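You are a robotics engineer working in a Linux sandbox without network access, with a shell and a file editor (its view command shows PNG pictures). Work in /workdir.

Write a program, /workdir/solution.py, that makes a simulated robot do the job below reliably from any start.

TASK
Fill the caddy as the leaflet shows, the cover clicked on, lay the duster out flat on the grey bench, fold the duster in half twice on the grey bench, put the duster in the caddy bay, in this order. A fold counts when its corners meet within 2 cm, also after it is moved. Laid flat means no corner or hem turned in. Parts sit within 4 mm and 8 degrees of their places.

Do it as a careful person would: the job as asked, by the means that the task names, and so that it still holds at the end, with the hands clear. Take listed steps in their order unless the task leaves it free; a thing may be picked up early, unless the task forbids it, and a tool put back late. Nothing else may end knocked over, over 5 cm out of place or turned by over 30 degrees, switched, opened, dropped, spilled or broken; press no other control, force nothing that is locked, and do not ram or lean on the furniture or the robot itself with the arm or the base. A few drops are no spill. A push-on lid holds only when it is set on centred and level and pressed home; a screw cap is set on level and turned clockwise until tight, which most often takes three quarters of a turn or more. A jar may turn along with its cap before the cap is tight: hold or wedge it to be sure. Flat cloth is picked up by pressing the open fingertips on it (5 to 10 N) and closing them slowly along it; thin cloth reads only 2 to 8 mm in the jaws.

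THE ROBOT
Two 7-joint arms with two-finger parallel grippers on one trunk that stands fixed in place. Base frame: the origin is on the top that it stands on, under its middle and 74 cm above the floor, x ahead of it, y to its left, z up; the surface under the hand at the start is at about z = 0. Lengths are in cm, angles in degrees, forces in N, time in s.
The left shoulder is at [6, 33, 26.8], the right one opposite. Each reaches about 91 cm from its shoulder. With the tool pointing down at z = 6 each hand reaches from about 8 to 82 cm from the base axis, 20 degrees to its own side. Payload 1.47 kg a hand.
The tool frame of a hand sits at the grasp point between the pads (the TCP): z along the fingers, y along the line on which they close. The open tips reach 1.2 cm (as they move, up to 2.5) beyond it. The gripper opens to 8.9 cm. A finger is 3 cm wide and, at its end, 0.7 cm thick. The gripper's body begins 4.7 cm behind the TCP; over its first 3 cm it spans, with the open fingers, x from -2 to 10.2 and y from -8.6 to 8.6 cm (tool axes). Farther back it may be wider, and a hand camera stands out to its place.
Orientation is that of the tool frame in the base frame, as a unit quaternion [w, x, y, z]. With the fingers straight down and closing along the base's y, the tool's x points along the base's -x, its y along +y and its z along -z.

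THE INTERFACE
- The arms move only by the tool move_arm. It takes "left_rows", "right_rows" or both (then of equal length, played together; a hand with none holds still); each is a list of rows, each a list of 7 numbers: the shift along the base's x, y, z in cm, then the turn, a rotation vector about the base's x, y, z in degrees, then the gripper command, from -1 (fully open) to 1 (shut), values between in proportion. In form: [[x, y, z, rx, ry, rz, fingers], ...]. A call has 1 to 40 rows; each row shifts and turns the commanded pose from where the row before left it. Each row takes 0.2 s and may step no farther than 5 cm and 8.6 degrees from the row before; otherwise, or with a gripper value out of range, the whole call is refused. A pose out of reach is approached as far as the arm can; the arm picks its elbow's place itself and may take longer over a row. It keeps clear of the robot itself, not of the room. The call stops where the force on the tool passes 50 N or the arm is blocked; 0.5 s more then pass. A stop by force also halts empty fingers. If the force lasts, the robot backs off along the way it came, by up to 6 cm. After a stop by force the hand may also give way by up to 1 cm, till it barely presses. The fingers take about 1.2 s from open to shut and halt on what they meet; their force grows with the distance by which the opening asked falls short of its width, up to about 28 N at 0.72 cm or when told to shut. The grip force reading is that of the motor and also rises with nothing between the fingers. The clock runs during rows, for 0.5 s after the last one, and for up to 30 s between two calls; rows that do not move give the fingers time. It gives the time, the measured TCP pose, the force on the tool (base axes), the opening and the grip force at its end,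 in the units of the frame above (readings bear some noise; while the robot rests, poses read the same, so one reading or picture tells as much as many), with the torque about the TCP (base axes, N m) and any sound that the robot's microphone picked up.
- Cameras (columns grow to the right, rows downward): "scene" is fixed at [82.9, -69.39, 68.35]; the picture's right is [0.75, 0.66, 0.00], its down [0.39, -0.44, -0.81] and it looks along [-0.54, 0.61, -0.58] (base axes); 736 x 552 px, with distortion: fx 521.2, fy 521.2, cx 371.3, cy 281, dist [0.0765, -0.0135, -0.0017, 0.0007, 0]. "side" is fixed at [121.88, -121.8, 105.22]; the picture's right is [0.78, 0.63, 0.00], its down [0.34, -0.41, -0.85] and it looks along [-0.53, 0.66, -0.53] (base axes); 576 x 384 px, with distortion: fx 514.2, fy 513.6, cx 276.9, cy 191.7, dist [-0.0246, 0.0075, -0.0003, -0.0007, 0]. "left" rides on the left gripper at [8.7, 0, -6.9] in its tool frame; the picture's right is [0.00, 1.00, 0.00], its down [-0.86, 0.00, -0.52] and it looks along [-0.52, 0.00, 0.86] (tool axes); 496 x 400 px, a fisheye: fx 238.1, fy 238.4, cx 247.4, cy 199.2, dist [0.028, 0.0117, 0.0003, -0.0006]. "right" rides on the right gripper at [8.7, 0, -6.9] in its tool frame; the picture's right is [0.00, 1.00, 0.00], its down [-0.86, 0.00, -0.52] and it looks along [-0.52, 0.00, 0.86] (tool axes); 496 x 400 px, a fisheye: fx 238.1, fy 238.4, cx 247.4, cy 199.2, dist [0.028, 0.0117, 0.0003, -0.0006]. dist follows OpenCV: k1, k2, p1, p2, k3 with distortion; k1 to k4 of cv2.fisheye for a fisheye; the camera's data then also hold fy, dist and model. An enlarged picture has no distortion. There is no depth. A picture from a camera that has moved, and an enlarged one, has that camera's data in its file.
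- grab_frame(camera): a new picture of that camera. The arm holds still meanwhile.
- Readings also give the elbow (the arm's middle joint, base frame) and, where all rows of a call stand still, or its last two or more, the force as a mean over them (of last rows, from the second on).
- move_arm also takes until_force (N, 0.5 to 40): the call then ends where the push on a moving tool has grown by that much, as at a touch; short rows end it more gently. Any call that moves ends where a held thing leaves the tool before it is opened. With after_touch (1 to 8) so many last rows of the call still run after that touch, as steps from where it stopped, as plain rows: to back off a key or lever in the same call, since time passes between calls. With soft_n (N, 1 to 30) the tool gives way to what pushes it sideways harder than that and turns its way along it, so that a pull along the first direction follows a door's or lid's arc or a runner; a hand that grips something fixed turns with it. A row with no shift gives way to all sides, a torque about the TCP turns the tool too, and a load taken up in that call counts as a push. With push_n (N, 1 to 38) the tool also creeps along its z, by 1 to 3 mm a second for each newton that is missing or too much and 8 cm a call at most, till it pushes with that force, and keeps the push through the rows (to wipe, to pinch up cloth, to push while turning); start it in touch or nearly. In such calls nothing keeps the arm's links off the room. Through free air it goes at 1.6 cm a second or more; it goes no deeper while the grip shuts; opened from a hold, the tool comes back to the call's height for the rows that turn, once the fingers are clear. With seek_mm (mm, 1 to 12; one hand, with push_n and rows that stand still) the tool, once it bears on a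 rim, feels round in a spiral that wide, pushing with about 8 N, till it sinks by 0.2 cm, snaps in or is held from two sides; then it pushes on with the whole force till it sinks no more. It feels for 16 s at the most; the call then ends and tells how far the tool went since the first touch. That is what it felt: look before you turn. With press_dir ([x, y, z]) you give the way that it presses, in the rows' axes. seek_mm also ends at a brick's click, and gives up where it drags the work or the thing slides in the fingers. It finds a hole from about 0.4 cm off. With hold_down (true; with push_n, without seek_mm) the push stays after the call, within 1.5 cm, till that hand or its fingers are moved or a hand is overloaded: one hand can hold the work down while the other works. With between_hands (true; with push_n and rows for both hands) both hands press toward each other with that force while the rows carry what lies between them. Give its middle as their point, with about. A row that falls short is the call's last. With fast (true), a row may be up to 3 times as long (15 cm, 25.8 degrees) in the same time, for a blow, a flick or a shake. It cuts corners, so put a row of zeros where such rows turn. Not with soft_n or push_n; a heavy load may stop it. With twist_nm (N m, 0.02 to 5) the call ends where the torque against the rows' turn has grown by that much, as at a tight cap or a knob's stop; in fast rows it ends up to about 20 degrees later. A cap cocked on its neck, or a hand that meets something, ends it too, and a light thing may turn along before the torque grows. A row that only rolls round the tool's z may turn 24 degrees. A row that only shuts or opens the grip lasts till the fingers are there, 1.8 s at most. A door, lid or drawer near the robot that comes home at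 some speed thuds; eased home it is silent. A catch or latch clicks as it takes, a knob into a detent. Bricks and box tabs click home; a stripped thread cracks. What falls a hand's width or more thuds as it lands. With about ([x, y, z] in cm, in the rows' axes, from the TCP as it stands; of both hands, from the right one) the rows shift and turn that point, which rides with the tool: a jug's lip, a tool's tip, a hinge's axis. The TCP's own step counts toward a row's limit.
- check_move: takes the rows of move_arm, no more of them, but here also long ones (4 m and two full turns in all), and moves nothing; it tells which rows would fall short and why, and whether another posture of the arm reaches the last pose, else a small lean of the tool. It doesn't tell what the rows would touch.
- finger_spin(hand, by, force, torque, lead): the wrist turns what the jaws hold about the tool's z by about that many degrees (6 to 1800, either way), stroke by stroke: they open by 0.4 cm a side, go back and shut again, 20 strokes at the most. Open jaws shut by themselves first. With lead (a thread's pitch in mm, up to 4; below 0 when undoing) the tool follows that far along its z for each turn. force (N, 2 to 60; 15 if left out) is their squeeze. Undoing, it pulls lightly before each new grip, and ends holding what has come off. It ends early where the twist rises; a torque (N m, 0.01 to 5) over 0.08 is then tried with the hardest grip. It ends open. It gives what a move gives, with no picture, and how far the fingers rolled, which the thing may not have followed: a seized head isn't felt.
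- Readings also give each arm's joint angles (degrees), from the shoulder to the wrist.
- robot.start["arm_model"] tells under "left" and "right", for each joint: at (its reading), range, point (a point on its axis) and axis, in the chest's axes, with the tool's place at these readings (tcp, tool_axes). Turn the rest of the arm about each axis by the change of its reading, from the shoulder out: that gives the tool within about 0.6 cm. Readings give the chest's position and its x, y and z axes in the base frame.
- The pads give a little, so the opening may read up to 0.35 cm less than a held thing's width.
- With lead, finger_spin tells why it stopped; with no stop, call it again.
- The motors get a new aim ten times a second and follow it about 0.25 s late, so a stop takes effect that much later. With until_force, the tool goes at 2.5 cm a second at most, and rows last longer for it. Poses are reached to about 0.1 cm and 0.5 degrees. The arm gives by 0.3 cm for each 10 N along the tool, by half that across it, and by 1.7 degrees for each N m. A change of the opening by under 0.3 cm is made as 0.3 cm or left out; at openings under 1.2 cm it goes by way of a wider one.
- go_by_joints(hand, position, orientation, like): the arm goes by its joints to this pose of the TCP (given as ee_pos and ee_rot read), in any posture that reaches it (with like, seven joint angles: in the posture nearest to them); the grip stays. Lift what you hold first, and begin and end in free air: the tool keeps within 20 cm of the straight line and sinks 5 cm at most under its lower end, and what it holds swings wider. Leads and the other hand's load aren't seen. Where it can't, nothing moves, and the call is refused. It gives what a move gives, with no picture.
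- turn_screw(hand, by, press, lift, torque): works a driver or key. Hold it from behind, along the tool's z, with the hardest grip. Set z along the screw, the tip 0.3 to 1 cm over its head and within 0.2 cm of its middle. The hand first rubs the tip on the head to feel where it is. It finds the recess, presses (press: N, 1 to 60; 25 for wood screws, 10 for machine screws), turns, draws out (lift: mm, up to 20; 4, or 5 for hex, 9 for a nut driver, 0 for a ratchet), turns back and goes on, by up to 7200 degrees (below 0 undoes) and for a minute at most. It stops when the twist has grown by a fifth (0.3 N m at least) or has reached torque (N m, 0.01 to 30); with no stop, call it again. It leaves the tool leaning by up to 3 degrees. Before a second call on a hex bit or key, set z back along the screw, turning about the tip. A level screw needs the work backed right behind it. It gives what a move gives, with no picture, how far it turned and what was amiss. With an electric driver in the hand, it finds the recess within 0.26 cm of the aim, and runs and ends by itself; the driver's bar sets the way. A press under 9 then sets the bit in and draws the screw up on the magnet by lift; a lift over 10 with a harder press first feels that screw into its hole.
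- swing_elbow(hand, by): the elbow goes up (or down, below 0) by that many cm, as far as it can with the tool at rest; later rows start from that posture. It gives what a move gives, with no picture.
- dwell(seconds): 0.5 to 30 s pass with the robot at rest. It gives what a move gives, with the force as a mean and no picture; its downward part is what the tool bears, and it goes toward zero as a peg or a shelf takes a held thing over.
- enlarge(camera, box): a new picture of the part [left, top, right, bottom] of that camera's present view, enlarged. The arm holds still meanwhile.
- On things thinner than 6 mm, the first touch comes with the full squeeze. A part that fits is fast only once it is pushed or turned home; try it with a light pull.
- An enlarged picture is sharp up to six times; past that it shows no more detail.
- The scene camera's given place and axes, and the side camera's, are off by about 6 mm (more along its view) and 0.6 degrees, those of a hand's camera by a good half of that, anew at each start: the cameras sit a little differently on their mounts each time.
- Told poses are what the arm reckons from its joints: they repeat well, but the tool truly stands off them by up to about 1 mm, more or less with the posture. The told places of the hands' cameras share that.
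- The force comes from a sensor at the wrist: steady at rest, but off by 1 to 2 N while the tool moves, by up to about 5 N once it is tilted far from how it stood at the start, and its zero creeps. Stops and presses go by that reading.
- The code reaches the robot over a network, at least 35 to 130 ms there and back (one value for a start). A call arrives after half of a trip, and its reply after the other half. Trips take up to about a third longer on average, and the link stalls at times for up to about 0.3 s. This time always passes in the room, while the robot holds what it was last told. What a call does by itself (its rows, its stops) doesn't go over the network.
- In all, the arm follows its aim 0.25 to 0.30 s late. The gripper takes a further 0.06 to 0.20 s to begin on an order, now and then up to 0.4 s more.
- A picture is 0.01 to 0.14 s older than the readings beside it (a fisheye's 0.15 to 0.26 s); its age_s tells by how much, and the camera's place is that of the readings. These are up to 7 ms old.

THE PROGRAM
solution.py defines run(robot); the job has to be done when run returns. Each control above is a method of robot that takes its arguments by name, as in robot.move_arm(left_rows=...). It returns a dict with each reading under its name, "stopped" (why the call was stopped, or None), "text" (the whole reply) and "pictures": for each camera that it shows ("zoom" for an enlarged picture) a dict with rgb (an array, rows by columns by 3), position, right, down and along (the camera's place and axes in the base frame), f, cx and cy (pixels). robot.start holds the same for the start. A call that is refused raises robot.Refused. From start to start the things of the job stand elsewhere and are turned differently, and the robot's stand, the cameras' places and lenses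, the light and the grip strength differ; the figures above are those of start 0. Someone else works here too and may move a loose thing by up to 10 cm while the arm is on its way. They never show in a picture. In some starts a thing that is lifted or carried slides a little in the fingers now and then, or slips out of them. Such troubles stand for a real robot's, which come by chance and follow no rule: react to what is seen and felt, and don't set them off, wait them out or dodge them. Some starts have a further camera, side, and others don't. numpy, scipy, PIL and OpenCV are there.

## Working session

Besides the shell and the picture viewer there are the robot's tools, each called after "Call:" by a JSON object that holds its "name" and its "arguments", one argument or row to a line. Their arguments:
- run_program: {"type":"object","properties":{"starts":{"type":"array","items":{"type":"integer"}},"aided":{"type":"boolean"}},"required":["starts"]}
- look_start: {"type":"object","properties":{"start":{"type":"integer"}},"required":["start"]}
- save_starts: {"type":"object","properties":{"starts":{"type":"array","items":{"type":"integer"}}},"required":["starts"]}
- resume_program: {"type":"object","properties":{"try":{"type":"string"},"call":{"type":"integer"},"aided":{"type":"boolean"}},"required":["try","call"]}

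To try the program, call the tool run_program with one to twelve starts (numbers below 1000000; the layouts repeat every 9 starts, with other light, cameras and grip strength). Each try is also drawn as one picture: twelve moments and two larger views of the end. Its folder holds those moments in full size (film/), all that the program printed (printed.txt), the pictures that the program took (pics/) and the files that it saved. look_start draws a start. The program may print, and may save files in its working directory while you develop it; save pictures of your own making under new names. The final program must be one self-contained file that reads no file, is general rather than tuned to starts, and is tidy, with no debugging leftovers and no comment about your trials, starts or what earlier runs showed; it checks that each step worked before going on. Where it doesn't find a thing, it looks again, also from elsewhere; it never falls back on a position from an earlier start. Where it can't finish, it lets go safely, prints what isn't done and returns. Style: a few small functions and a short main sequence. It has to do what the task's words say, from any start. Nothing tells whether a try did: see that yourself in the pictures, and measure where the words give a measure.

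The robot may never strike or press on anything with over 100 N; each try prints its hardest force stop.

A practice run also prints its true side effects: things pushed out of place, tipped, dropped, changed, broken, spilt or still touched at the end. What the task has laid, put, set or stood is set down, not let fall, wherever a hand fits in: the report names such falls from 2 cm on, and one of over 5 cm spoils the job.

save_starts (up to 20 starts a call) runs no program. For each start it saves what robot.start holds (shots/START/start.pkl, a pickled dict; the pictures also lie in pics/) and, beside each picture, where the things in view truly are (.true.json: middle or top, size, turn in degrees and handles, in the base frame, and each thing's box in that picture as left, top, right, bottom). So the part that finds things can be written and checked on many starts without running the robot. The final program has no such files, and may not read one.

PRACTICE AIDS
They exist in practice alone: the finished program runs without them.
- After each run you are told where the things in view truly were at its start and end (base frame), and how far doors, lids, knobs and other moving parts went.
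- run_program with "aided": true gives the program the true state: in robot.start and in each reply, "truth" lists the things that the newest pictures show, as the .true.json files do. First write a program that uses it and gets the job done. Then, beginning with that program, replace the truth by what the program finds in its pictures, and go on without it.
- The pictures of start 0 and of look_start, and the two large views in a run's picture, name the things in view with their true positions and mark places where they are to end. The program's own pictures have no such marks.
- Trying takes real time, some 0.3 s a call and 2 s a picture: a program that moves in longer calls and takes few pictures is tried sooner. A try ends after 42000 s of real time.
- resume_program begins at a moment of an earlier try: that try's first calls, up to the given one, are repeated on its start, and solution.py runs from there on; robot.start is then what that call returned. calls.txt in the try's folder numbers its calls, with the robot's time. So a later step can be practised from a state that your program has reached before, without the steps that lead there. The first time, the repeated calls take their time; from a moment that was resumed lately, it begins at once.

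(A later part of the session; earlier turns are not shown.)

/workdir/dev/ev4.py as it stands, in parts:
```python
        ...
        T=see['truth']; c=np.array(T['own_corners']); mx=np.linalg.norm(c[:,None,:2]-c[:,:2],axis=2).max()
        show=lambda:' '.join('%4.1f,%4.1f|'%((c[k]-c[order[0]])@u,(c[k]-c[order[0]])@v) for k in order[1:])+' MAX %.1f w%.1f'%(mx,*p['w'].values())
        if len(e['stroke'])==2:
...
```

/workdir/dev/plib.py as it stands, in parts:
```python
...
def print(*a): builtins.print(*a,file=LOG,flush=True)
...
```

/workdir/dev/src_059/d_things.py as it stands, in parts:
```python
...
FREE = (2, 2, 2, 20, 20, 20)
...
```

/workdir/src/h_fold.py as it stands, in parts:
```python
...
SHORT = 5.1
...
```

```bash
cd /workdir; cat dev/cspy.py; cat dev/s10.py | head -60
```

```text
# ---- dev cloth spy
_P={}
def _truth():
    for t in _RIG[0].robot.last.get('truth') or []:
        if t['name']=='duster': return t
def _rel(t):
    c=np.array(t['own_corners']); D=np.linalg.norm(c[:,None,:2]-c[:,:2],axis=2)
    return 'open %.2f top %.1f '%(t['lies_open'],t['top_z'])+str(c.round(1).tolist()).replace(' ','')+' d '+str(np.sort(D[np.triu_indices(4,1)]).round(1))
def _saw(r,*a):
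    t=_truth(); _VIEWS[-1]['outline']=r[0]
    note('SEE',t and _rel(t))
_wrap(globals(),'see_duster',_saw)
_wrap(globals(),'box_of',lambda r,*a:note('BOX',str(r[0][:,:2].round(1).tolist()).replace(' ',''),'stray %.1f'%r[1]))
for _n in ('spread','fold_once','fold_again','carry'): _wrap(globals(),_n,lambda r,*a,n=_n:note('DID',n))
def _who(p):
    t=_truth()
    if not t: return '?'
    d=np.linalg.norm(np.array(t['own_corners'])*(1,1,0)-p,axis=1); return 'c%d:%.1f'%(d.argmin(),d.min())
_wrap(globals(),'hem_ends',lambda G,rig,outline:note('TIPS',*['%.1f %s'%(s,_who(p)) for s,p,_ in tips_of(outline)]))
_wrap(globals(),'spreads',lambda o,rig,sq,tips:note('TRY',*[_who(t[1]) for t in tips],len(o)))
_EV=[]
def _ev(kind,**k): _EV.append(dict(kind=kind,n=_N[0],par={a:globals()[a] for a in _P.get('names',())},**k)); pickle.dump(_EV,open('events.pkl','wb'))
_pinch=pinch
def pinch(rig,stroke,layers):
    t=_truth()
    try: _pinch(rig,stroke,layers)
    finally: _ev('pinch',layers=layers,stroke=stroke,truth=t,w={h:rig.width(h) for h in stroke},pose={h:rig.pose(h) for h in stroke})
_wrap(globals(),'see_duster',lambda r,*a:_ev("see",outline=r[0],truth=_truth()))
_wrap(globals(),'creasing',lambda r,*a:note('CREASE %.3f'%r))
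for _n in ('fold_once','fold_again','carry'): _wrap(globals(),_n,lambda r,*a:_ev('lay',r=r,stroke=[e for e in _EV if e['kind']=='pinch'][-1]['stroke']))
def resume_from(path):
    def fill(rig,eyes):
        D=pickle.load(open(path,'rb'))
        for v in D: eyes.fix[v['hand']][:]=v['fix']
        for n,p in D[-1]['poses'].items(): eyes.note(n,p)
        return True
    globals()['fill_caddy']=fill
_SN=[]; _SC={}; _EYES=[]
_wrap(Eyes,'__init__',lambda r,s,*a:_EYES.append(s))
def _jpg(rgb,w=400): return cv2.imencode('.jpg',cv2.resize(rgb[...,::-1],(w,w*rgb.shape[0]//rgb.shape[1]),interpolation=cv2.INTER_AREA))[1]
def snap(rig,tag,hands,scene=True,span=16):
    T=[rig.pose(h)[0]+2.4*rig.pose(h)[1][:,2] for h in hands]
    for h,t in zip(hands,T):
        _SN.append((tag,_N[0],h,_jpg(_EYES[0].shoot(h,t-UP,span).picture['rgb']))); _VIEWS.pop()
    if scene:
        P=rig.robot.start['pictures'].get('scene') or rig.robot.grab_frame(camera='scene')['pictures']['scene']
        d=np.mean(T,0)-P['position']; z=d@P['along']; c=np.array([P['cx']+P['f']*(d@P['right'])/z,P['cy']+P['f']*(d@P['down'])/z]); r=P['f']*(6+16*len(hands))/2/z
        c=np.clip(c,r,np.array(P['rgb'].shape[1::-1])-1-r)
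        _SN.append((tag,_N[0],'scene',_jpg(rig.robot.enlarge(camera='scene',box=np.r_[c-r,c+r].astype(int).tolist())['pictures']['zoom']['rgb'],500)))
    t=_truth(); note('SNAP',tag,*[x.round(1) for x in T],t and str(np.round(t['own_corners'],1).tolist()).replace(' ',''))
    pickle.dump(_SN,open('snaps.pkl','wb'))

# ---- study: two-stage release, carry variants
_S=dict(tag=None,carries=0,next=None); _P['names']=('VAR',); VAR=''
def _hash(): return int(abs(_RIG[0].robot.start['pictures']['scene']['position'][0])*100)
_play=Rig.play
def play(s,rows,**how):
    r=_play(s,rows,**how); hands=list(rows)
    if _S['tag'] and s.pose(hands[0])[0][2]<8.5: snap(s,_S['tag'],hands,scene=_S['tag'][0]!='s')
    return r
Rig.play=play
_open=open_out
def open_out(*a): _S['next']='sp'; _open(*a)
_once=fold_once
def fold_once(*a): _S['next']='f1'; return _once(*a)
CARRY={'B1':(1.3,-1,3.4,[(-12.5,11),(-7,7),(-3,4.8),(.6,2.8),(0,2)]),
       'B2':(1.3,5,-3.4,[(-18.5,11),(-13,7),(-9,4.8),(.4,2.8),(0,2)]),
       'B3':(2.9,-2.4,3.4,[(-11,10),(-6,6.3),(-2.6,4.6),(1,3.6),(0,2)])}
def shelvings(rig, eyes, corners):
    global VAR
    VAR=list(CARRY)[(_hash()//3+_S['carries'])%3]; bite,at,way,comb=CARRY[VAR]; note('CARRY',VAR); _S['next']='c%d%s'%(_S['carries'],VAR)
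    along = unit(corners[2]-corners[3])
    hem, outward = corners[3] + 4.2 * along, -np.cross(along, UP)
    p, axes = eyes.poses['caddy']; steps=[(comb[0][0],29,0,0)]+[(*c,0,0) for c in comb]+[(0, .8, 0, 0), (way, 1.5, 0, 8.7), (way, 15, 0, 8.7)]
    frames = [axes @ turn(UP, quarter) for quarter in (90, 180, 270)]
    for hand, hold in product(HANDS, MILD):
        lift = pinch_ways(hem, outward, hold, 8.5, bite)
        lift += ways_along(hem, -outward, lift[0][1], [(13, 11, 0, 0), (13, 29, 0, 0)])
        yield from carries(rig, abs(hold[1]) / 12, hand, lift, [
            ways_along(p + axes @ BAY + frame @ (at, 3.1, 0), frame[:, 0], across(frame[:, 0], *hold), steps) for frame in frames])
_pressed=lay_pressed
def lay_pressed(rig,stroke,*a):
    _S['tag']=None if a else _S['next']; _S['carries']+=str(_S['next'])[0]=='c'
    try: _pressed(rig,stroke,*a)
    finally: _S['tag']=None
_hauls=hauls
def hauls(*a): _S['next']=None; return _hauls(*a)
_tend=tend_duster
def tend_duster(rig,eyes,folds):
    _S['n']=_S.get('n',0)+1
    if _S['n']>11: return True
    if not _S['carries']: return _tend(rig,eyes,folds)
    outline,views=see_duster(eyes); corners,stray=box_of(outline,folds[0]); creasing(views,corners)
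    if _S['carries']>2 or rig.whim>1: return True
    folds[0]=carry(rig,eyes,shelvings(rig,eyes,corners),4)@folds[0]
```

```bash
cd /workdir && cat src/a_base.py src/b_arm.py
```

```text
"""Fill the cleaning caddy, then spread, fold and stow the duster.

Lengths are in cm, angles in degrees and forces in N, all in the robot's base frame.
"""
from collections import namedtuple
from itertools import combinations, compress, islice, permutations, product

import cv2
import numpy as np
from scipy.ndimage import gaussian_filter, map_coordinates, minimum_filter1d
from scipy.spatial import ConvexHull
from scipy.spatial.transform import Rotation

HANDS = ('left', 'right')
UP = np.array([0., 0., 1.])
OPEN = 8.9
HOVER = 20.
AMPLE = 2.5
PARK = {'left': ((50, 48, 45), 90), 'right': ((16, -68, 48), 180)}
# Posts are upright cylinders that the arms keep clear of: x, y, radius, top.
MAST = [(0, 0, 6, 10), (5, 0, 4, 10), (-1, 0, 3.5, 30), (-5, 0, 5, 85)]


class Setback(Exception):
    """A step didn't work; the robot looks again and retries."""


# ---------------------------------------------------------------- geometry

def unit(v):
    return np.asarray(v, float) / np.linalg.norm(v, axis=-1, keepdims=True)


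def heading(angle):
    return np.array([np.cos(np.radians(angle)), np.sin(np.radians(angle)), 0.])


def bearing(v):
    return np.degrees(np.arctan2(v[1], v[0]))


def at_height(p, z):
    return np.array([p[0], p[1], z], float)


def turn(axis, angle):
    return cv2.Rodrigues(np.radians(angle) * np.asarray(axis, float))[0]


def lean(toward, angle):
    """The turn that tips an upright thing toward a heading."""
    return turn(heading(toward + 90), angle)


def down(yaw, tilt=0.):
    """Tool axes with the fingers down, the camera behind the heading and the wrist tipped along it."""
    return lean(yaw, tilt) @ turn(UP, yaw) @ np.diag([-1., 1., -1.])


def tip_length(width):
    """How far the fingertips reach beyond the TCP at an opening."""
    return np.sqrt(5.5 ** 2 - (width / 2 - .9) ** 2) - 3


def by_tips(tips, axes, width):
    """The waypoint (TCP, tool axes, opening) that puts the fingertips at a place."""
    return tips - tip_length(width) * axes[:, 2], axes, width


# ---------------------------------------------------------------- arms

class Arm:
    """Kinematics and rough shape of one arm, for many postures at once."""

    def __init__(self, model, chest):
        self.at = np.array(model['at'])
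        self.range = np.array(model['range'])
        self.points = np.array(model['point']) + chest
        self.axes = np.array([unit(axis) for axis in model['axis']])
        self.tcp = np.array(model['tcp']) + chest
        self.tool = Rotation.from_matrix(np.array(model['tool_axes']).T).as_matrix()
        self.shoulder = self.points[0]

    def forward(self, q):
        """The TCP, the tool's axes, and each joint's point and axis."""
        spin, shift = np.tile(np.eye(3), (len(q), 1, 1)), np.zeros((len(q), 3))
        points, axes = [], []
        for point, axis, angle in zip(self.points, self.axes, np.radians(q - self.at).T):
            points.append(spin @ point + shift)
            axes.append(spin @ axis)
            cross = np.cross(np.eye(3), axis)
            spin = spin @ (np.eye(3) + np.multiply.outer(np.sin(angle), cross)
                           + np.multiply.outer(1 - np.cos(angle), cross @ cross))
            shift = points[-1] - spin @ point
        return spin @ self.tcp + shift, spin @ self.tool, np.stack(points, 1), np.stack(axes, 1)

    def reach(self, q, p, axes, rounds=3, free=np.ones(7)):
        """The postures that least joint motion leads to, and by how much they miss."""
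        for _ in range(rounds):
            tcp, tool, points, pivots = self.forward(q)
            gain = np.concatenate([np.cross(pivots, tcp[:, None] - points) / 30, pivots], 2) * free[:, None]
            miss = np.c_[(p - tcp) / 30, np.cross(tool, axes, axis=1).sum(2) / 2]
            step = (gain @ np.linalg.solve(gain.swapaxes(1, 2) @ gain + 1e-3 * np.eye(6), miss[..., None]))[..., 0]
            q = q + np.degrees(step / np.maximum(1, 2 * np.abs(step).max(1, keepdims=True)))
        return q, 30 * np.linalg.norm(miss, axis=1)

    def upright(self, p, axes):
        """The postures with the elbow straight up that reach these poses."""
        q = np.tile([0., 0, 0, 125, 0, 55, 0], (len(p), 1))
        q[:, 0] = bearing((p - 20 * axes[:, :, 2] - self.shoulder).T) * self.axes[0, 2]
        roll = self.forward(q)[1].swapaxes(1, 2) @ axes
        q[:, 6] = bearing([roll[:, 0, 0] + roll[:, 1, 1], roll[:, 1, 0] - roll[:, 0, 1]])
        q[:, 6] *= np.sign(self.axes[6] @ self.tool[:, 2])
        q = self.reach(q, p, axes, 12, np.array([1, 1, 0, 1, 1, 1, 1]))[0]
        q[:, 6] = (q[:, 6] + 180) % 360 - 180
        return q

    def balls(self, q, width):
        """Balls (x, y, z, radius) that cover the fingers (the first four), the hand and the arm."""
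        tcp, tool, points, axes = self.forward(q)
        knuckle, back = np.interp(width, [0, 4, OPEN], [4.4, 6.1, 7.7]), np.interp(width, [0, 4, OPEN], [4.4, 5.1, 7])
        half = [(0, width / 2 + .2, tip_length(width) - 1.4, 1.4), (0, width / 2 + .8, -2.4, 1.5),
                (0, knuckle, -back, 1), (.4, 2.6, -7.4, 2.9), (0, 1.6, -12.5, 3.9)]
        hand = np.array([(x, side * y, z, r) for x, y, z, r in half for side in (1, -1)]
                        + [(-3.7, 0, -10, 2.6), (9.2, 0, -8.3, 1.9), (5.5, 0, -10.7, 1.2), (0, 0, -18, 4.3),
                           (0, 0, -24.7, 5)])
        wrist, elbow = points[:, 5], points[:, 3]
        back = axes[:, 4] * np.sign(((elbow - wrist) * axes[:, 4]).sum(1, keepdims=True))
        links = [wrist + k * back for k in (0, 10, 20, 30)] + [elbow, (points[:, 2] + self.shoulder) / 2]
        links += [points[:, 0] + k * axes[:, 1] for k in (-8, 8)] + [points[:, 0] - k * UP for k in (0, 10, 20)]
        centres = np.concatenate([tcp[:, None] + hand[:, :3] @ tool.swapaxes(1, 2), np.stack(links, 1)], 1)
        return centres, np.r_[hand[:, 3], 6.5, 6, 6, 7, 7.5, 8, 7, 7, 9, 8.8, 9]

    def ease(self, q):
        """How far (in cm, roughly) a posture is from a joint's end, a stretched arm or an elbow far behind."""
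        elbow = self.forward(q)[2][:, 3]
        slack = np.minimum(q - self.range[:, 0], self.range[:, 1] - q).min(1)
        behind = np.max([(elbow - self.shoulder) @ heading(np.copysign(way, self.shoulder[1])) for way in (130, 155, 180)], 0)
        return np.min([(slack - 5) / 4, (q[:, 3] - 38) / 8, (np.abs(q[:, 5]) - 8) / 4, (13.5 - behind) / 2,
                       (elbow[:, 2] - 30) / 2], 0)


def between(start, end, share):
    """Waypoints part of the way from start to end."""
    swing = Rotation.from_matrix(end[1] @ start[1].swapaxes(-1, -2)).as_rotvec()
    return (start[0] + share * (end[0] - start[0]), Rotation.from_rotvec(share * swing).as_matrix() @ start[1],
            start[2] + share * (end[2] - start[2]))


def steps_needed(start, end, length, angle):
    swing = Rotation.from_matrix(end[1] @ start[1].swapaxes(-1, -2)).magnitude()
    shift = np.linalg.norm(end[0] - start[0], axis=-1)
    return int(np.ceil(max(np.max(shift) / length, np.degrees(np.max(swing)) / angle, 1)))


def gap(one, other):
    """The least distance between two sets of balls."""
    (a, ra), (b, rb) = one, other
    square = (a ** 2).sum(-1)[..., None] + (b ** 2).sum(-1)[..., None, :] - 2 * a @ b.swapaxes(-1, -2)
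    return (np.sqrt(np.maximum(square, 0)) - ra[:, None] - rb).min((-1, -2))


def post_gap(balls, posts):
    centres, radii = balls
    posts = np.array(posts, float)
    aside = np.linalg.norm(centres[:, :, None, :2] - posts[:, :2], axis=3) - posts[:, 2]
    above = centres[:, :, None, 2] - posts[:, 3]
    return (np.hypot(np.maximum(aside, 0), np.maximum(above, 0)) - radii[:, None]).min((1, 2))


class Rig:
    """Plans and makes the arms' moves. A stroke gives each hand that takes part a list of waypoints."""

    def __init__(self, robot):
        self.robot, self.now = robot, robot.start
        chest = np.array(robot.start['chest position'])
        self.arms = {h: Arm(robot.start['arm_model'][h], chest) for h in HANDS}
        self.asked = {h: self.width(h) for h in HANDS}
        self.rest = {h: (np.array(p, float), down(yaw), OPEN) for h, (p, yaw) in PARK.items()}
        self.posts, self.sounds = {}, ''
        self.chance, self.whim = np.random.default_rng(0), 0

    def width(self, hand):
        return self.now[hand + '_grip_width']

    def pose(self, hand):
        axes = Rotation.from_quat(np.roll(self.now[hand + '_ee_rot'], -1)).as_matrix()
        return np.array(self.now[hand + '_ee_pos']), axes, self.asked[hand]

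    def posture(self, hand, waypoint):
        return self.arms[hand].upright(waypoint[0][None], waypoint[1][None])

    def sweep(self, paths, ignore=()):
        """Steps through many paths for each hand, all with the same openings.

        Yields the balls of both arms, and the room that each moving one has on its own.
        """
        paths = {h: [(np.array([path[k][0] for path in many]), np.array([path[k][1] for path in many]), way[2])
                     for k, way in enumerate(many[0])] for h, many in paths.items()}
        posts = sum((group for name, group in self.posts.items() if name not in ignore), MAST)
        q = {h: self.arms[h].upright(*path[0][:2]) for h, path in paths.items()}
        balls, room = {h: self.arms[h].balls(self.posture(h, self.rest[h]), OPEN) for h in HANDS}, {}
        for k in range(len(next(iter(paths.values())))):
            legs = {h: (path[max(k - 1, 0)], path[k]) for h, path in paths.items()}
            count = max(steps_needed(*leg, 5, 20) for leg in legs.values())
            for share in np.arange(1, count + 1) / count:
                for h, leg in legs.items():
                    p, axes, width = between(*leg, share)
                    q[h], miss = self.arms[h].reach(q[h], p, axes)
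                    balls[h] = centres, radii = self.arms[h].balls(q[h], width)
                    own = gap((centres[:, :15], radii[:15]), (centres[:, -6:], radii[-6:]))
                    room[h] = np.min([self.arms[h].ease(q[h]), np.where(miss > .3, -miss, np.inf), own,
                                      post_gap(balls[h], posts) - .3, 2 * ((centres[..., 2] - radii)[:, 4:-3].min(1) - 1)], 0)
                yield balls['left'], balls['right'], room

    def margins(self, strokes, ignore=()):
        """The least room that each stroke leaves."""
        steps = self.sweep({h: [stroke[h] for stroke in strokes] for h in strokes[0]}, ignore)
        return np.min([np.min([gap(left, right), *room.values()], 0) for left, right, room in steps], 0)

    def choose(self, options, ignore=()):
        """Of (cost, stroke, ...) options, the one that best weighs its cost against the room it leaves, if any is safe.

        The whim blurs the costs, so that a retry goes about it in another way.
        """
        best, top, groups = None, -np.inf, {}
        options = sorted(((cost + self.whim * self.chance.random(), *rest) for cost, *rest in options), key=lambda o: o[0])
        for k, option in enumerate(options):
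            kind = str([(h, [way[2] for way in path]) for h, path in option[1].items()])
            groups.setdefault((k // 200, kind), []).append(option)
        for group in groups.values():
            if AMPLE - group[0][0] > top:
                room = self.margins([option[1] for option in group], ignore)
                worth = np.where(room > 0, np.minimum(room, AMPLE) - [option[0] for option in group], -np.inf)
                if worth.max() > top:
                    best, top = group[worth.argmax()], worth.max()
        return best

    def pairs(self, paths):
        """The best (cost, stroke) options for both hands that can be made of each hand's (cost, path) options."""
        fit = {}
        for hand, options in paths.items():
            room = self.margins([{hand: path} for _, path in options]) if options else np.zeros(0)
            fit[hand] = sorted(compress(options, room > 0), key=lambda option: option[0])[:50]
            if not fit[hand]:
                return []
        steps = self.sweep({hand: [path for _, path in options] for hand, options in fit.items()})
        least = np.min([np.minimum(gap((left[0][:, None], left[1]), right), np.minimum.outer(room['left'], room['right']))
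                        for left, right, room in steps], 0).ravel()
        options = [(left[0] + right[0], {'left': left[1], 'right': right[1]}) for left, right in product(*map(fit.get, HANDS))]
        order = np.argsort([cost for cost, _ in options] - np.minimum(least, AMPLE))
        return [options[k] for k in order if least[k] > 0][:40]

    def follow(self, stroke, pace=3., **how):
        """Moves through the waypoints in straight lines, pace cm to a row. Tells why it stopped, if it did."""
        last, rows = {h: self.pose(h) for h in stroke}, {h: [] for h in stroke}
        for ways in zip(*stroke.values()):
            count = max(steps_needed(last[h], way, pace, min(8, 4 * pace)) for h, way in zip(stroke, ways))
            for h, (p, axes, width) in zip(stroke, ways):
                swing = Rotation.from_matrix(axes @ last[h][1].T).as_rotvec(degrees=True)
                rows[h] += [[*(p - last[h][0]) / count, *swing / count, w]
                            for w in np.linspace(last[h][2], width, count + 1)[1:]]
                last[h] = p, axes, width
        return self.play(rows, **how)

    def play(self, rows, **how):
        """Plays rows of shift, turn and opening."""
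        for first in range(0, len(next(iter(rows.values()))), 40):
            part = {h: np.array(rows[h][first:first + 40], float) for h in rows}
            self.asked.update({h: part[h][-1, 6] for h in part})
            self.now = self.robot.move_arm(**{h + '_rows': np.c_[r[:, :6], np.clip(1 - 2 * r[:, 6] / OPEN, -1, 1)].tolist()
                                              for h, r in part.items()}, **how)
            self.sounds += self.now.get('heard', '')
            if self.now['stopped'] or 'out of reach' in self.now['text']:
                return self.now['stopped'] or 'out of reach'
        return None

    def move(self, stroke, pace=3., least=-1, **how):
        """Follows a stroke to its end, or to a touch if asked. What the fingers hold is lost at an opening under least."""
        for ways in zip(*stroke.values()):
            for _ in range(3):
                stopped = self.follow({hand: [way] for hand, way in zip(stroke, ways)}, pace, **how)
                if min(map(self.width, stroke)) < least:
                    raise Setback('it slipped out of the fingers')
                if 'left the tool' not in str(stopped):
                    break
            if stopped and not how:
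                raise Setback(stopped)

    def grip(self, hands, width):
        return self.play({h: [[0, 0, 0, 0, 0, 0, width]] for h in hands})

    def rise(self):
        """Lifts each hand that is still low."""
        poses = {h: self.pose(h) for h in HANDS}
        low = {h: [(at_height(p, HOVER), axes, width)] for h, (p, axes, width) in poses.items() if p[2] < HOVER - 3}
        if low:
            self.follow(low)

    def let_go(self):
        """Sets down whatever the hands hold, and lifts them."""
        held = {h: self.pose(h) for h in HANDS if self.asked[h] == 0 and self.width(h) > .25}
        if held:
            self.follow({h: [(at_height(p, 3), axes, 0)] for h, (p, axes, _) in held.items()}, .5, until_force=4)
            self.grip(held, min(OPEN, max(map(self.width, held)) + 2.5))
        self.rise()

    def jump(self, hand, waypoint):
        """Takes an empty hand by its joints to a waypoint, ending with the elbow up."""
        start, end = np.array(self.now[hand + '_joint angles']), self.posture(hand, waypoint)[0]
        if np.abs(end - start).max() < 8 and np.linalg.norm(self.pose(hand)[0] - waypoint[0]) < .3:
            return
        postures = np.linspace(start, end, 2 + int(abs(end[0] - start[0]) / 65))[1:]
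        places, tools = self.arms[hand].forward(postures)[:2]
        places[-1], tools[-1] = waypoint[:2]
        for p, axes, like in zip(places, tools, postures):
            quaternion = np.roll(Rotation.from_matrix(axes).as_quat(), 1)
            self.now = self.robot.go_by_joints(hand=hand, position=p.tolist(), orientation=quaternion.tolist(),
                                               like=like.tolist())
            if self.now['stopped']:
                raise Setback(self.now['stopped'])

    def begin(self, stroke):
        """Brings the hands to a stroke's first waypoints and parks the one that has no part in it."""
        self.rise()
        if len(stroke) == 2:
            self.jump('left', self.rest['left'])
        for hand in sorted(HANDS[::-1], key=lambda h: h in stroke):
            self.jump(hand, stroke[hand][0] if hand in stroke else self.rest[hand])
        for hand, path in stroke.items():
            if abs(self.asked[hand] - path[0][2]) > .2:
                self.grip([hand], path[0][2])

    def take_up(self, options, ignore=()):
        """Chooses a stroke and begins it, passing over those whose start the robot refuses."""
        options = list(options)
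        for _ in range(5):
            option = self.choose(options, ignore)
            if option is None:
                raise Setback('no safe way for the arms')
            try:
                self.begin(option[1])
                return option
            except self.robot.Refused:
                hand, path = next(iter(option[1].items()))
                options = [o for o in options if hand not in o[1] or np.abs(o[1][hand][0][1] - path[0][1]).max() > .3]
        raise Setback('the robot finds no way to the start')
```

```bash
cd /workdir
sed -i "s|' MAX %.1f w%.1f'%(mx,\*p\['w'\].values())|' MAX %.1f 3D %.1f z%s w%.1f'%(mx,np.linalg.norm(c-np.roll(c,1,0),axis=1).max(),','.join('%.1f'%z for z in c[order,2]),*p['w'].values())|" dev/ev4.py; python3 dev/ev4.py '062*' | sed 's/  CA/\n      CA/g' | grep -v j15.8
```

```text
177  A 0.4,0.4 F1  0.9, 0.2  1.1,-0.0  F2 r20  1.0,-0.0|  0.4, 1.3| -0.1,-0.5| MAX 1.9 3D 2.2 z0.3,0.8,1.1,2.2 w0.9
      CA  -0.6, 1.2| -0.7, 2.1| -2.0, 0.4| MAX 2.2 3D 2.8 z0.9,1.4,1.9,2.8 w2.1 o0.27
      CA j15.1 -0.5, 1.3| -0.9, 1.4| -1.7, 0.1| MAX 1.7 3D 3.1 z0.9,1.5,2.0,3.5 w2.1 o0.27
      CA j14.4 -0.0, 1.4| -0.4, 1.4| -1.0, 0.4| MAX 1.5 3D 3.1 z0.9,1.3,1.8,3.8 w2.1 o0.24
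178  A 0.4,0.4 F1  0.4, 0.4  0.9, 0.1  F2 r0  0.7, 0.4| -0.2, 2.2| -0.5, 0.5| MAX 2.2 3D 2.2 z0.3,0.9,0.9,2.2 w0.9
      CA   0.1, 0.6| -0.6, 1.7| -1.4,-0.0| MAX 1.9 3D 2.4 z0.9,1.5,1.7,2.9 w1.9 o0.27
      CA j15.1  0.1, 0.4| -0.7, 1.0| -1.4,-0.2| MAX 1.6 3D 2.9 z0.9,1.5,1.4,3.4 w1.9 o0.27
      CA j14.4 -0.0, 0.4| -0.6, 0.9| -0.9, 0.2| MAX 1.1 3D 2.9 z0.9,1.4,1.2,3.6 w1.9 o0.24
179  A 0.4,0.5 F1  0.0, 0.1  0.6, 0.4  F2 r0  0.1, 0.2| -0.4, 2.1| -0.3, 0.5| MAX 2.1 3D 2.2 z0.3,0.8,0.7,2.2 w0.9
      CA   0.1, 2.1| -1.4, 4.9| -1.0, 3.2| MAX 5.0 3D 3.8 z0.9,1.8,0.9,2.7 w2.2 o0.26
      CA j15.1 -0.1, 2.4| -1.2, 3.5| -0.9, 2.9| MAX 3.7 3D 4.0 z0.9,1.4,0.9,3.5 w2.2 o0.26
      CA j14.4 -0.1, 2.7| -0.7, 3.1| -0.3, 2.9| MAX 3.2 3D 4.2 z0.9,1.9,0.9,3.9 w2.2 o0.24
180  A 0.5,0.4 F1  0.5, 0.5  0.9, 0.5  F2 r20  0.6, 0.4|  0.0, 1.9| -0.4, 0.2| MAX 1.9 3D 2.1 z0.3,0.8,0.9,2.1 w0.9
      CA  -0.3, 0.7| -0.5, 1.0| -1.2,-0.8| MAX 1.8 3D 2.4 z0.9,1.5,2.0,2.8 w2.0 o0.27
      CA j15.1 -0.1, 0.4| -0.4, 0.4| -0.9,-0.8| MAX 1.4 3D 3.0 z0.9,1.3,1.9,3.6 w2.0 o0.26
      CA j14.4 -0.2, 0.4| -0.4, 0.4| -0.7,-0.6| MAX 1.1 3D 3.1 z0.9,1.3,1.9,3.9 w2.0 o0.25
181  B 0.4,0.4 F1  1.2,-0.0  1.6,-0.2  F2 r0  1.2,-0.1|  1.5, 0.2|  0.4,-1.4| MAX 1.9 3D 2.2 z0.3,0.9,1.5,2.0 w0.9
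      CA   1.7,-0.5|  1.9,-0.4|  1.1,-2.2| MAX 2.4 3D 2.9 z0.9,1.4,2.0,2.5 w1.8 o0.26
      CA j15.1  1.8,-0.4|  2.0,-0.3|  1.5,-2.3| MAX 2.7 3D 3.2 z0.9,1.4,1.9,2.5 w1.8 o0.26
      CA j14.4  1.9,-0.1|  1.9,-0.1|  1.8,-1.5| MAX 2.4 3D 2.9 z0.9,1.4,2.0,2.5 w1.8 o0.25
182  A 0.5,0.5 F1  0.5, 0.4  0.7, 0.1  F2 r20  0.5, 0.2|  0.1, 1.7|  0.0, 0.1| MAX 1.7 3D 2.0 z0.3,0.8,0.9,2.2 w0.8
      CA   0.4, 0.2|  0.2, 1.7| -0.4, 0.1| MAX 1.7 3D 2.2 z0.9,1.4,1.4,2.7 w2.0 o0.27
      CA j15.1  0.4, 0.2|  0.2, 1.1| -0.3,-0.0| MAX 1.2 3D 2.4 z0.9,1.4,0.9,3.0 w2.0 o0.27
      CA j14.4  0.1,-0.1|  0.1, 0.6| -0.2, 0.2| MAX 0.7 3D 2.5 z0.9,1.4,0.9,3.3 w2.0 o0.26
183  B 0.7,0.5 F1  0.9, 0.1  0.7, 0.3  F2 r20  1.0, 0.1|  0.9, 0.4|  0.6,-1.0| MAX 1.4 3D 2.6 z0.3,0.9,1.5,2.6 w1.0
      CA   1.1, 0.1|  1.9, 0.2|  2.1,-1.9| MAX 2.8 3D 3.5 z0.9,1.5,2.0,3.0 w1.9 o0.26
      CA j15.1  1.1, 0.0|  1.8, 0.0|  2.2,-1.6| MAX 2.7 3D 3.5 z0.9,1.5,2.1,3.1 w1.9 o0.26
      CA j14.4  1.0, 0.0|  1.7, 0.0|  2.3,-1.4| MAX 2.7 3D 4.1 z0.9,1.4,1.9,4.0 w1.9 o0.25
184  A 0.4,0.4 F1  0.7, 0.2  0.9, 0.4  F2 r20  0.7, 0.3| -0.1, 2.2| -0.8, 0.6| MAX 2.2 3D 2.5 z0.3,0.8,0.4,2.2 w0.8
      CA   0.1, 0.8| -0.4, 2.1| -1.4, 0.4| MAX 2.1 3D 2.3 z0.9,1.4,1.4,2.6 w2.3 o0.26
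      CA j15.1  0.1, 0.7| -0.2, 1.6| -1.2, 0.4| MAX 1.6 3D 2.4 z0.9,1.3,1.0,2.9 w2.3 o0.27
      CA j14.4 -0.1, 0.4| -0.5, 1.0| -1.2, 0.4| MAX 1.3 3D 2.5 z0.9,1.3,0.9,3.1 w2.3 o0.25
185  B 0.6,0.5 F1 -0.3, 0.3  0.8, 0.3  F2 r0 -0.2, 0.2| -0.3, 1.1| -0.7,-0.6| MAX 1.7 3D 2.3 z0.3,0.9,1.5,2.4 w0.9
      CA  -0.3, 0.3| -0.2, 0.5| -0.6,-1.9| MAX 2.4 3D 2.8 z0.9,1.6,2.2,2.9 w2.0 o0.26
      CA j15.1 -0.4, 0.3| -0.2, 0.3| -0.5,-1.8| MAX 2.1 3D 2.7 z0.9,1.6,2.2,2.9 w2.0 o0.27
      CA j14.4 -0.4, 0.0| -0.2, 0.0| -0.2,-1.6| MAX 1.6 3D 2.6 z0.9,1.6,2.2,3.0 w2.0 o0.25
186  B 0.4,0.4 F1  0.9,-0.1  1.0,-0.2  F2 r0  0.9,-0.4|  1.3, 0.6|  0.8,-1.6| MAX 2.3 3D 2.9 z0.3,0.8,1.4,2.6 w1.0
      CA   0.7,-0.2|  1.1, 0.4|  0.7,-1.9| MAX 2.4 3D 2.9 z0.9,1.5,2.1,3.0 w2.1 o0.27
      CA j15.1  0.7,-0.2|  0.9, 0.2|  0.8,-1.9| MAX 2.1 3D 3.0 z0.9,1.6,2.3,3.0 w2.1 o0.26
      CA j14.4  0.7,-0.1|  0.7,-0.1|  1.2,-1.7| MAX 2.1 3D 3.3 z0.9,1.7,2.3,3.5 w2.1 o0.26
187  B 0.4,0.4 F1  1.1,-0.3  1.0,-0.4  F2 r0  1.1,-0.4|  0.8, 1.3|  0.3,-0.5| MAX 1.9 3D 2.0 z0.3,0.8,1.3,2.0 w1.0
      CA   0.4,-0.3|  0.1, 1.3| -0.2,-1.2| MAX 2.5 3D 2.6 z0.9,1.5,2.0,2.6 w2.0 o0.26
      CA j15.1  0.4,-0.2| -0.3, 0.6| -0.1,-1.2| MAX 1.8 3D 2.2 z0.9,1.5,2.1,2.7 w2.0 o0.27
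      CA j14.4  0.1,-0.4| -0.5, 0.2|  0.0,-1.1| MAX 1.4 3D 2.5 z0.9,1.8,2.0,3.1 w2.0 o0.25
188  A 0.4,0.5 F1 -0.2, 0.6  1.0, 0.4  F2 r0 -0.2, 0.7| -0.1,-6.3| -0.6,-7.4| MAX 8.1 3D 8.0 z0.3,0.8,4.7,2.6 w0.8
      CA  -0.3, 0.9| -1.1, 2.4| -0.7, 0.3| MAX 2.7 3D 2.6 z0.9,1.5,1.4,3.0 w1.9 o0.26
      CA j15.1 -0.4, 0.9| -1.0, 1.2| -0.7, 0.2| MAX 1.6 3D 2.5 z0.9,1.6,0.9,3.2 w1.9 o0.26
      CA j14.4 -0.2, 0.6| -0.9, 0.7| -0.5, 0.2| MAX 1.1 3D 2.6 z0.9,1.6,0.9,3.4 w1.9 o0.24
```

```bash
cd /workdir && cat src/g_duster.py src/e_eyes.py; cat dev/cv.py dev/sv.py
```

```text
# ---------------------------------------------------------------- seeing the duster

SIDE = 29.6
PITCH = .25


def evenly(points):
    """Points PITCH cm apart round a closed line."""
    points = np.vstack([points, points[:1]])
    marks = np.r_[0, np.cumsum(np.linalg.norm(np.diff(points, axis=0), axis=1))]
    return np.stack([np.interp(np.arange(0, marks[-1], PITCH), marks, values) for values in points.T], 1)


def trace(views, around, radius, level):
    """The outline, seen from above, of the largest yellow patch that the views agree on at a level."""
    across = np.arange(-radius, radius, radius / 250)
    grid = np.stack(np.meshgrid(around[0] + across, around[1] + across, [level]), -1)[:, :, 0]
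    cuts = []
    for view in views:
        ray = view.local(grid)
        above_fingers = ray[..., 1] < .16 * ray[..., 2]
        cuts.append(np.where(above_fingers, view.read('yellow', view.project(grid)), np.nan))
    mask = (np.fmin.reduce(cuts) > .5) & (np.isfinite(cuts).sum(0) > 1)
    lines = cv2.findContours(mask.astype(np.uint8), cv2.RETR_EXTERNAL, cv2.CHAIN_APPROX_NONE)[0]
    line = max(lines, key=cv2.contourArea, default=[])
    if len(line) * radius / 250 < SIDE:
        return None
    return evenly(gaussian_filter(grid[line[::-1, 0, 1], line[::-1, 0, 0]] * (1, 1, 0), (1, 0), mode='wrap'))


def middle(outline):
    return (outline.min(0) + outline.max(0)) / 2


def see_duster(eyes, level):
    """The duster's outline, counter-clockwise, and the views. It is looked for where it was last, then all over."""
    for place in [eyes.duster, eyes.duster, (30, 0, 0), (35, 30, 0), (30, -30, 0)]:
        for _ in range(3):
            views = eyes.look(np.array(place), 52, 3, distance=48)
            outline = trace(views, place, 30, level)
            if outline is None:
                break
            seen_whole = np.linalg.norm(outline - place, axis=1).max() < 25
            place = eyes.duster = middle(outline)
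            if seen_whole:
                return outline, views
    raise Setback('the duster is not to be found')


def box_of(outline, along):
    """The corners of the quadrangle that an outline follows, and how far it strays from it.

    They run counter-clockwise; the side from the first to the second is the one that faces along the direction.
    """
    corners = np.c_[cv2.boxPoints(cv2.minAreaRect(outline[:, :2].astype(np.float32))), np.zeros(4)]
    corners = np.roll(corners, -np.argmax(unit(corners + np.roll(corners, -1, 0) - 2 * corners.mean(0)) @ along), 0)
    for band in (2, 1):
        sides = []
        for start, end in zip(corners, np.roll(corners, -1, 0)):
            way = unit(end - start)
            share, off = (outline - start) @ way / np.linalg.norm(end - start), (outline - start) @ np.cross(way, UP)
            near = outline[(np.abs(share - .5) < .45) & (np.abs(off) < band), :2]
            if len(near) < 10:
                return corners, np.inf
            dx, dy, x, y = cv2.fitLine(near, cv2.DIST_HUBER, .2, .01, .01)[:, 0]
            sides.append(np.cross((x, y, 1), (x + dx, y + dy, 1)))
        corners = np.cross(np.roll(sides, 1, 0), sides)
        corners = corners / corners[:, 2:] * (1, 1, 0)
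    apart = np.linalg.norm(evenly(corners)[:, None] - outline, axis=2)
    return corners, max(apart.min(0).max(), apart.min(1).max())


def creasing(views, corners):
    """How strongly dark lines, as of a hem that is turned back, show on top of the twice folded duster."""
    shares = np.linspace(0, 1, 150)[:, None]
    grid = np.linspace(corners[0] + shares * (corners[1] - corners[0]), corners[3] + shares * (corners[2] - corners[3]), 150)
    strengths = []
    for view in views:
        columns, rows = view.project(grid + 2.5 * UP).T
        shade = map_coordinates(np.log(view.rgb[..., :2].sum(2)), [rows, columns], order=1, mode='nearest')
        strengths.append(np.percentile((gaussian_filter(shade, 3.5) - gaussian_filter(shade, 1))[25:-25, 25:-25], 99.5))
    return np.median(strengths)


def tips_of(outline):
    """The outline's pointed places: how like a corner each is, where it is, and the ways that its edges run."""
    def edges_at(length):
        return [unit(np.roll(outline, k * int(length / PITCH), 0) - outline) for k in (-1, 1)]

    def angles(length):
        ahead, behind = edges_at(length)
        return np.degrees(np.arctan2(np.cross(ahead, behind)[:, 2], (ahead * behind).sum(1))) % 360

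    sharp, wide, ways = angles(1), angles(3), edges_at(4.5)
    blend = (sharp + wide) / 2
    for k in np.nonzero((blend == minimum_filter1d(blend, int(5 / PITCH), mode='wrap')) & (blend < 145))[0]:
        yield -(abs(sharp[k] - 95) + abs(wide[k] - 90)) / 40, outline[k], [way[k] for way in ways]


def lanes(eyes):
    """The best free squares between the things on the bench: cost, middle and direction away from the robot."""
    rims, found = {}, []
    for name, piece in (('caddy', SHAPES['caddy'][0]), ('board', SHAPES['board'][1])):
        p, axes = eyes.poses[name]
        rims[name] = evenly(p + piece.points[[0, 2, 6, 4]] @ axes.T)[::4] * (1, 1, 0)
    for name, feet in (('bases', [(*arm.shoulder[:2], 7) for arm in eyes.rig.arms.values()]), ('mast', MAST)):
        rims[name] = np.array([(x, y, 0) + r * heading(a) for x, y, r, *_ in feet for a in range(0, 360, 30)])
    bench = ConvexHull(np.vstack(list(rims.values()))[:, :2]).equations
    middles = np.array(list(product(range(15, 60), range(-30, 31), [0.])))
    for yaw in bearing(eyes.poses['caddy'][1][:, 0]) + np.arange(0, 360, 7.5):
        if heading(yaw)[0] < .45:
            continue
        axes = turn(UP, yaw)
        room = {name: np.abs((rim - middles[:, None]) @ axes).max(2).min(1) - SIDE / 2 for name, rim in rims.items()}
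        over = (middles[:, :2] @ bench[:, :2].T + bench[:, 2] + np.abs(bench[:, :2] @ axes[:2]).sum(1) * SIDE / 2).max(1)
        cost = np.maximum(over - 3, 0) + sum(weight * np.maximum(wish - room[name], 0) for name, wish, weight in (
            ('board', 1, 3), ('caddy', .5, 3), ('caddy', 1.5, 1), ('caddy', 6, .1), ('bases', 16, .4), ('mast', 12, .2)))
        found.append((cost.min(), middles[cost.argmin()], heading(yaw)))
    return sorted(found, key=lambda lane: lane[0])[:8]


class Eyes:
    """Looks with the hands' cameras, and keeps the poses of the things found."""

    def __init__(self, rig):
        self.rig, self.poses, self.looks = rig, {}, 0
        self.duster, self.trailed, self.areas = np.array([30., 0, 0]), np.zeros(3), []
        self.fix = {h: np.zeros(6) for h in HANDS}
        self.first = {h: (rig.pose(h), self.shoot(h)) for h in HANDS}

    def shoot(self, hand, target=None, span=None):
        """The hand camera's whole view, or an enlarged one of span cm round a target."""
        if span is None:
            return View(self.rig.robot.grab_frame(camera=hand)['pictures'][hand], hand, self.fix[hand])
        (then, first), now = self.first[hand], self.rig.pose(hand)
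        point, size = then[0] + then[1] @ now[1].T @ (target - now[0]), np.array(first.rgb.shape[1::-1])
        half = min(first.picture['f'] * np.arctan(span / 2 / np.linalg.norm(point - first.origin)), size[1] / 2 - 10)
        middle = np.clip(first.project(point), half, size - 1 - half)
        box = np.r_[middle - half, middle + half].astype(int).tolist()
        return View(self.rig.robot.enlarge(camera=hand, box=box)['pictures']['zoom'], hand, self.fix[hand])

    def look(self, target, span=None, count=2, hands=HANDS, distance=38):
        """Views of a place from different sides, and from others at each call."""
        views, taken, self.looks = [], [], self.looks + 1
        for _ in range(count):
            options = []
            for hand, yaw, tilt in product(hands, range(0, 360, 30), (-10, 10, 30)):
                axes = down(yaw, tilt)
                p = target - axes @ ((8.7, 0, -6.9) + distance * np.array([-.33, 0, .945]))
                cost = (sum(3 * max(0, heading(yaw) @ heading(other) + .5) for other in taken) + (tilt + 10) / 30
                        + heading(yaw) @ heading(137 * self.looks) / 3)
                if p[0] > 12 and abs(p[1]) < 55:
                    options.append((cost, {hand: [(p, axes, OPEN)]}, hand, yaw))
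            _, _, hand, yaw = self.rig.take_up(options)
            taken.append(yaw)
            views.append(self.shoot(hand, target, span))
        return views

    def note(self, name, pose):
        self.poses[name], self.rig.posts[name] = pose, list(posts_of(name, pose))

    def survey(self):
        """Finds the caddy and the board, and from the caddy's outline how the cameras sit on the hands."""
        views = [view for hand, y in zip(HANDS, (20, -20))
                 for view in self.look(np.array([33, y, 0]), hands=[hand], distance=50)]
        for name in ('caddy', 'board'):
            pose, score = find(views, name, (35, 0), 65)
            if score < SURE[name] / 4:
                raise Setback(f'the {name} is not in sight')
            self.note(name, pose)
        pose = self.poses['caddy']
        views = [view for hand in HANDS for view in self.look(pose[0], 42, 3, [hand])]
        pose, score = fit(views, SHAPES['caddy'], pose, FLAT, [1.5, 1, .6, .3, .2, .15], list(self.fix.values()))
        if score < SURE['caddy']:
            raise Setback('the caddy is not clear to see')
        self.note('caddy', pose)
        self.search('board', [], [self.poses['board'][0]])
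        return True

    def spot(self, names, place):
        """Looks round a place, notes those of the things that lie there, and tells which they are."""
        views = self.look(at_height(place, 3), 36)
        fits = {name: find(views, name, place, 17) for name in names}
        found = [name for name in names if fits[name][1] > SURE[name]]
        for name in found:
            self.note(name, fits[name][0])
        return found

    def search(self, name, others, places):
        """Looks for a thing at likely places, then all over the bench."""
        grid = sorted(product((18, 38, 58), range(-40, 41, 20)), key=lambda p: np.hypot(*(p - places[0][:2])))
        for place in places * 2 + grid:
            try:
                if name in self.spot([name, *others], place):
                    return
            except (Setback, self.rig.robot.Refused):
                continue
        raise Setback(f'the {name} is not to be found')

    def review_caddy(self):
        """Looks at the caddy's seats and notes where it now stands. Gives the views."""
        pose = self.poses['caddy']
        views = self.look(pose[0] + pose[1] @ (-8, 0, 4), 38)
        pose, score = fit(views, SHAPES['caddy'], pose, FLAT, [3, 2, 1, .6, .3, .2, .15])
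        if score > SURE['caddy']:
            self.note('caddy', pose)
        else:
            self.search('caddy', [], [pose[0]])
        return views

    def confirm(self, hand, name):
        """Checks from where the hand is that a thing has stayed in its place."""
        pieces, (p, axes) = SHAPES[name], self.poses[name]
        view = self.shoot(hand, p + axes @ pieces[0].middle, 12 + np.ptp(pieces[0].points))
        pose, score = fit([view], pieces, (p, axes), FLAT, [1, .6, .3, .2])
        if score < .3 or np.linalg.norm(pose[0] - p) > .65 + .15 * self.rig.whim:
            raise Setback(f'the {name} has moved')
# python3 dev/cv.py RUNDIR [first last] : the first view of each look at the duster, with outline and true corners
exec(open('/workdir/dev/vload.py').read())
ims=[]
for d in sys.argv[1].split(','):
  D=pickle.load(open(glob.glob('/workdir/runs/'+d)[0]+'/views.pkl','rb')); I=[i for i,v in enumerate(D) if 'outline' in v]
  for i in (I if len(sys.argv)<3 else eval('I[%s]'%sys.argv[2])):
    v=D[i-2]; V=View(v['pic'],v['hand'],v['fix']); o=D[i]['outline']; c=middle(o)
    a=np.arange(-20,20,.1); G=np.stack(np.meshgrid(c[0]-a,c[1]-a,[.4],indexing='ij'),-1)[:,:,0]; P=V.project(G).astype(np.float32)
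    im=np.clip(cv2.remap(V.rgb,P[...,0],P[...,1],cv2.INTER_CUBIC)[...,::-1]*(125/np.median(V.rgb)),0,255).astype(np.uint8).copy()
    px=lambda q:(int((c[1]-q[1]+20)*10),int((c[0]-q[0]+20)*10))
    for q in o[::3]: cv2.circle(im,px(q),0,(255,0,0),2)
    for t in D[i]['truth'] or []:
        if t['name']=='duster':
            for k,q in enumerate(t['own_corners']): cv2.circle(im,px(q),3,(0,0,255),-1); cv2.putText(im,str(k),px(q),0,.6,(0,0,200),2)
    cv2.putText(im,d[-2:]+' #%d'%D[i]['n'],(5,15),0,.5,(0,255,0)); ims.append(im)
mont(ims,cols=min(len(ims),int(sys.argv[3]) if len(sys.argv)>3 else 4),w=int(sys.argv[4]) if len(sys.argv)>4 else 340)
# montage of snaps: sv.py RUNGLOB TAGPREFIX CAMS [cols] [w] [slice]
import sys,glob,pickle,cv2,numpy as np
sys.path.insert(0,'/workdir'); from mont import mont
a=sys.argv; ims=[]; cols=int(a[4]) if len(a)>4 else 8; w=int(a[5]) if len(a)>5 else 200
for d in sum((sorted(glob.glob('/workdir/runs/'+g)) for g in a[1].split(',')),[]):
    try: S=pickle.load(open(d+'/snaps.pkl','rb'))
    except Exception: continue
    for cam in a[3]:
        import re
        L=[s for s in S if re.match(a[2],s[0]) and s[2][0]==cam]
        if len(a)>6: L=eval('L[%s]'%a[6]) if ':' in a[6] else [L[int(k)] for k in a[6].split(',') if int(k)<len(L)]
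        for tag,n,c,j in L:
            im=cv2.imdecode(j,1); im=np.clip(im*(225/np.percentile(im,98)),0,255).astype(np.uint8); im=cv2.resize(im,(w,w),interpolation=cv2.INTER_AREA)
            cv2.putText(im,'%s %s %s%d'%(d.split('start')[1],tag,cam,n),(2,12),0,.4,(0,255,0),1); ims.append(im)
mont(ims,cols=cols,w=w)
```

```bash
cd /workdir && python3 - <<'EOF'
import pickle,glob,cv2,numpy as np
V=pickle.load(open('runs/062_start177/views.pkl','rb'))
print(len(V),V[-1].keys(), {k:(getattr(v,'shape',None)) for k,v in V[-1]['picture'].items()} if 'picture' in V[-1] else '')
EOF
```

```text
74 dict_keys(['n', 'hand', 'pic', 'fix', 'truth', 'poses', 'outline']) 
```

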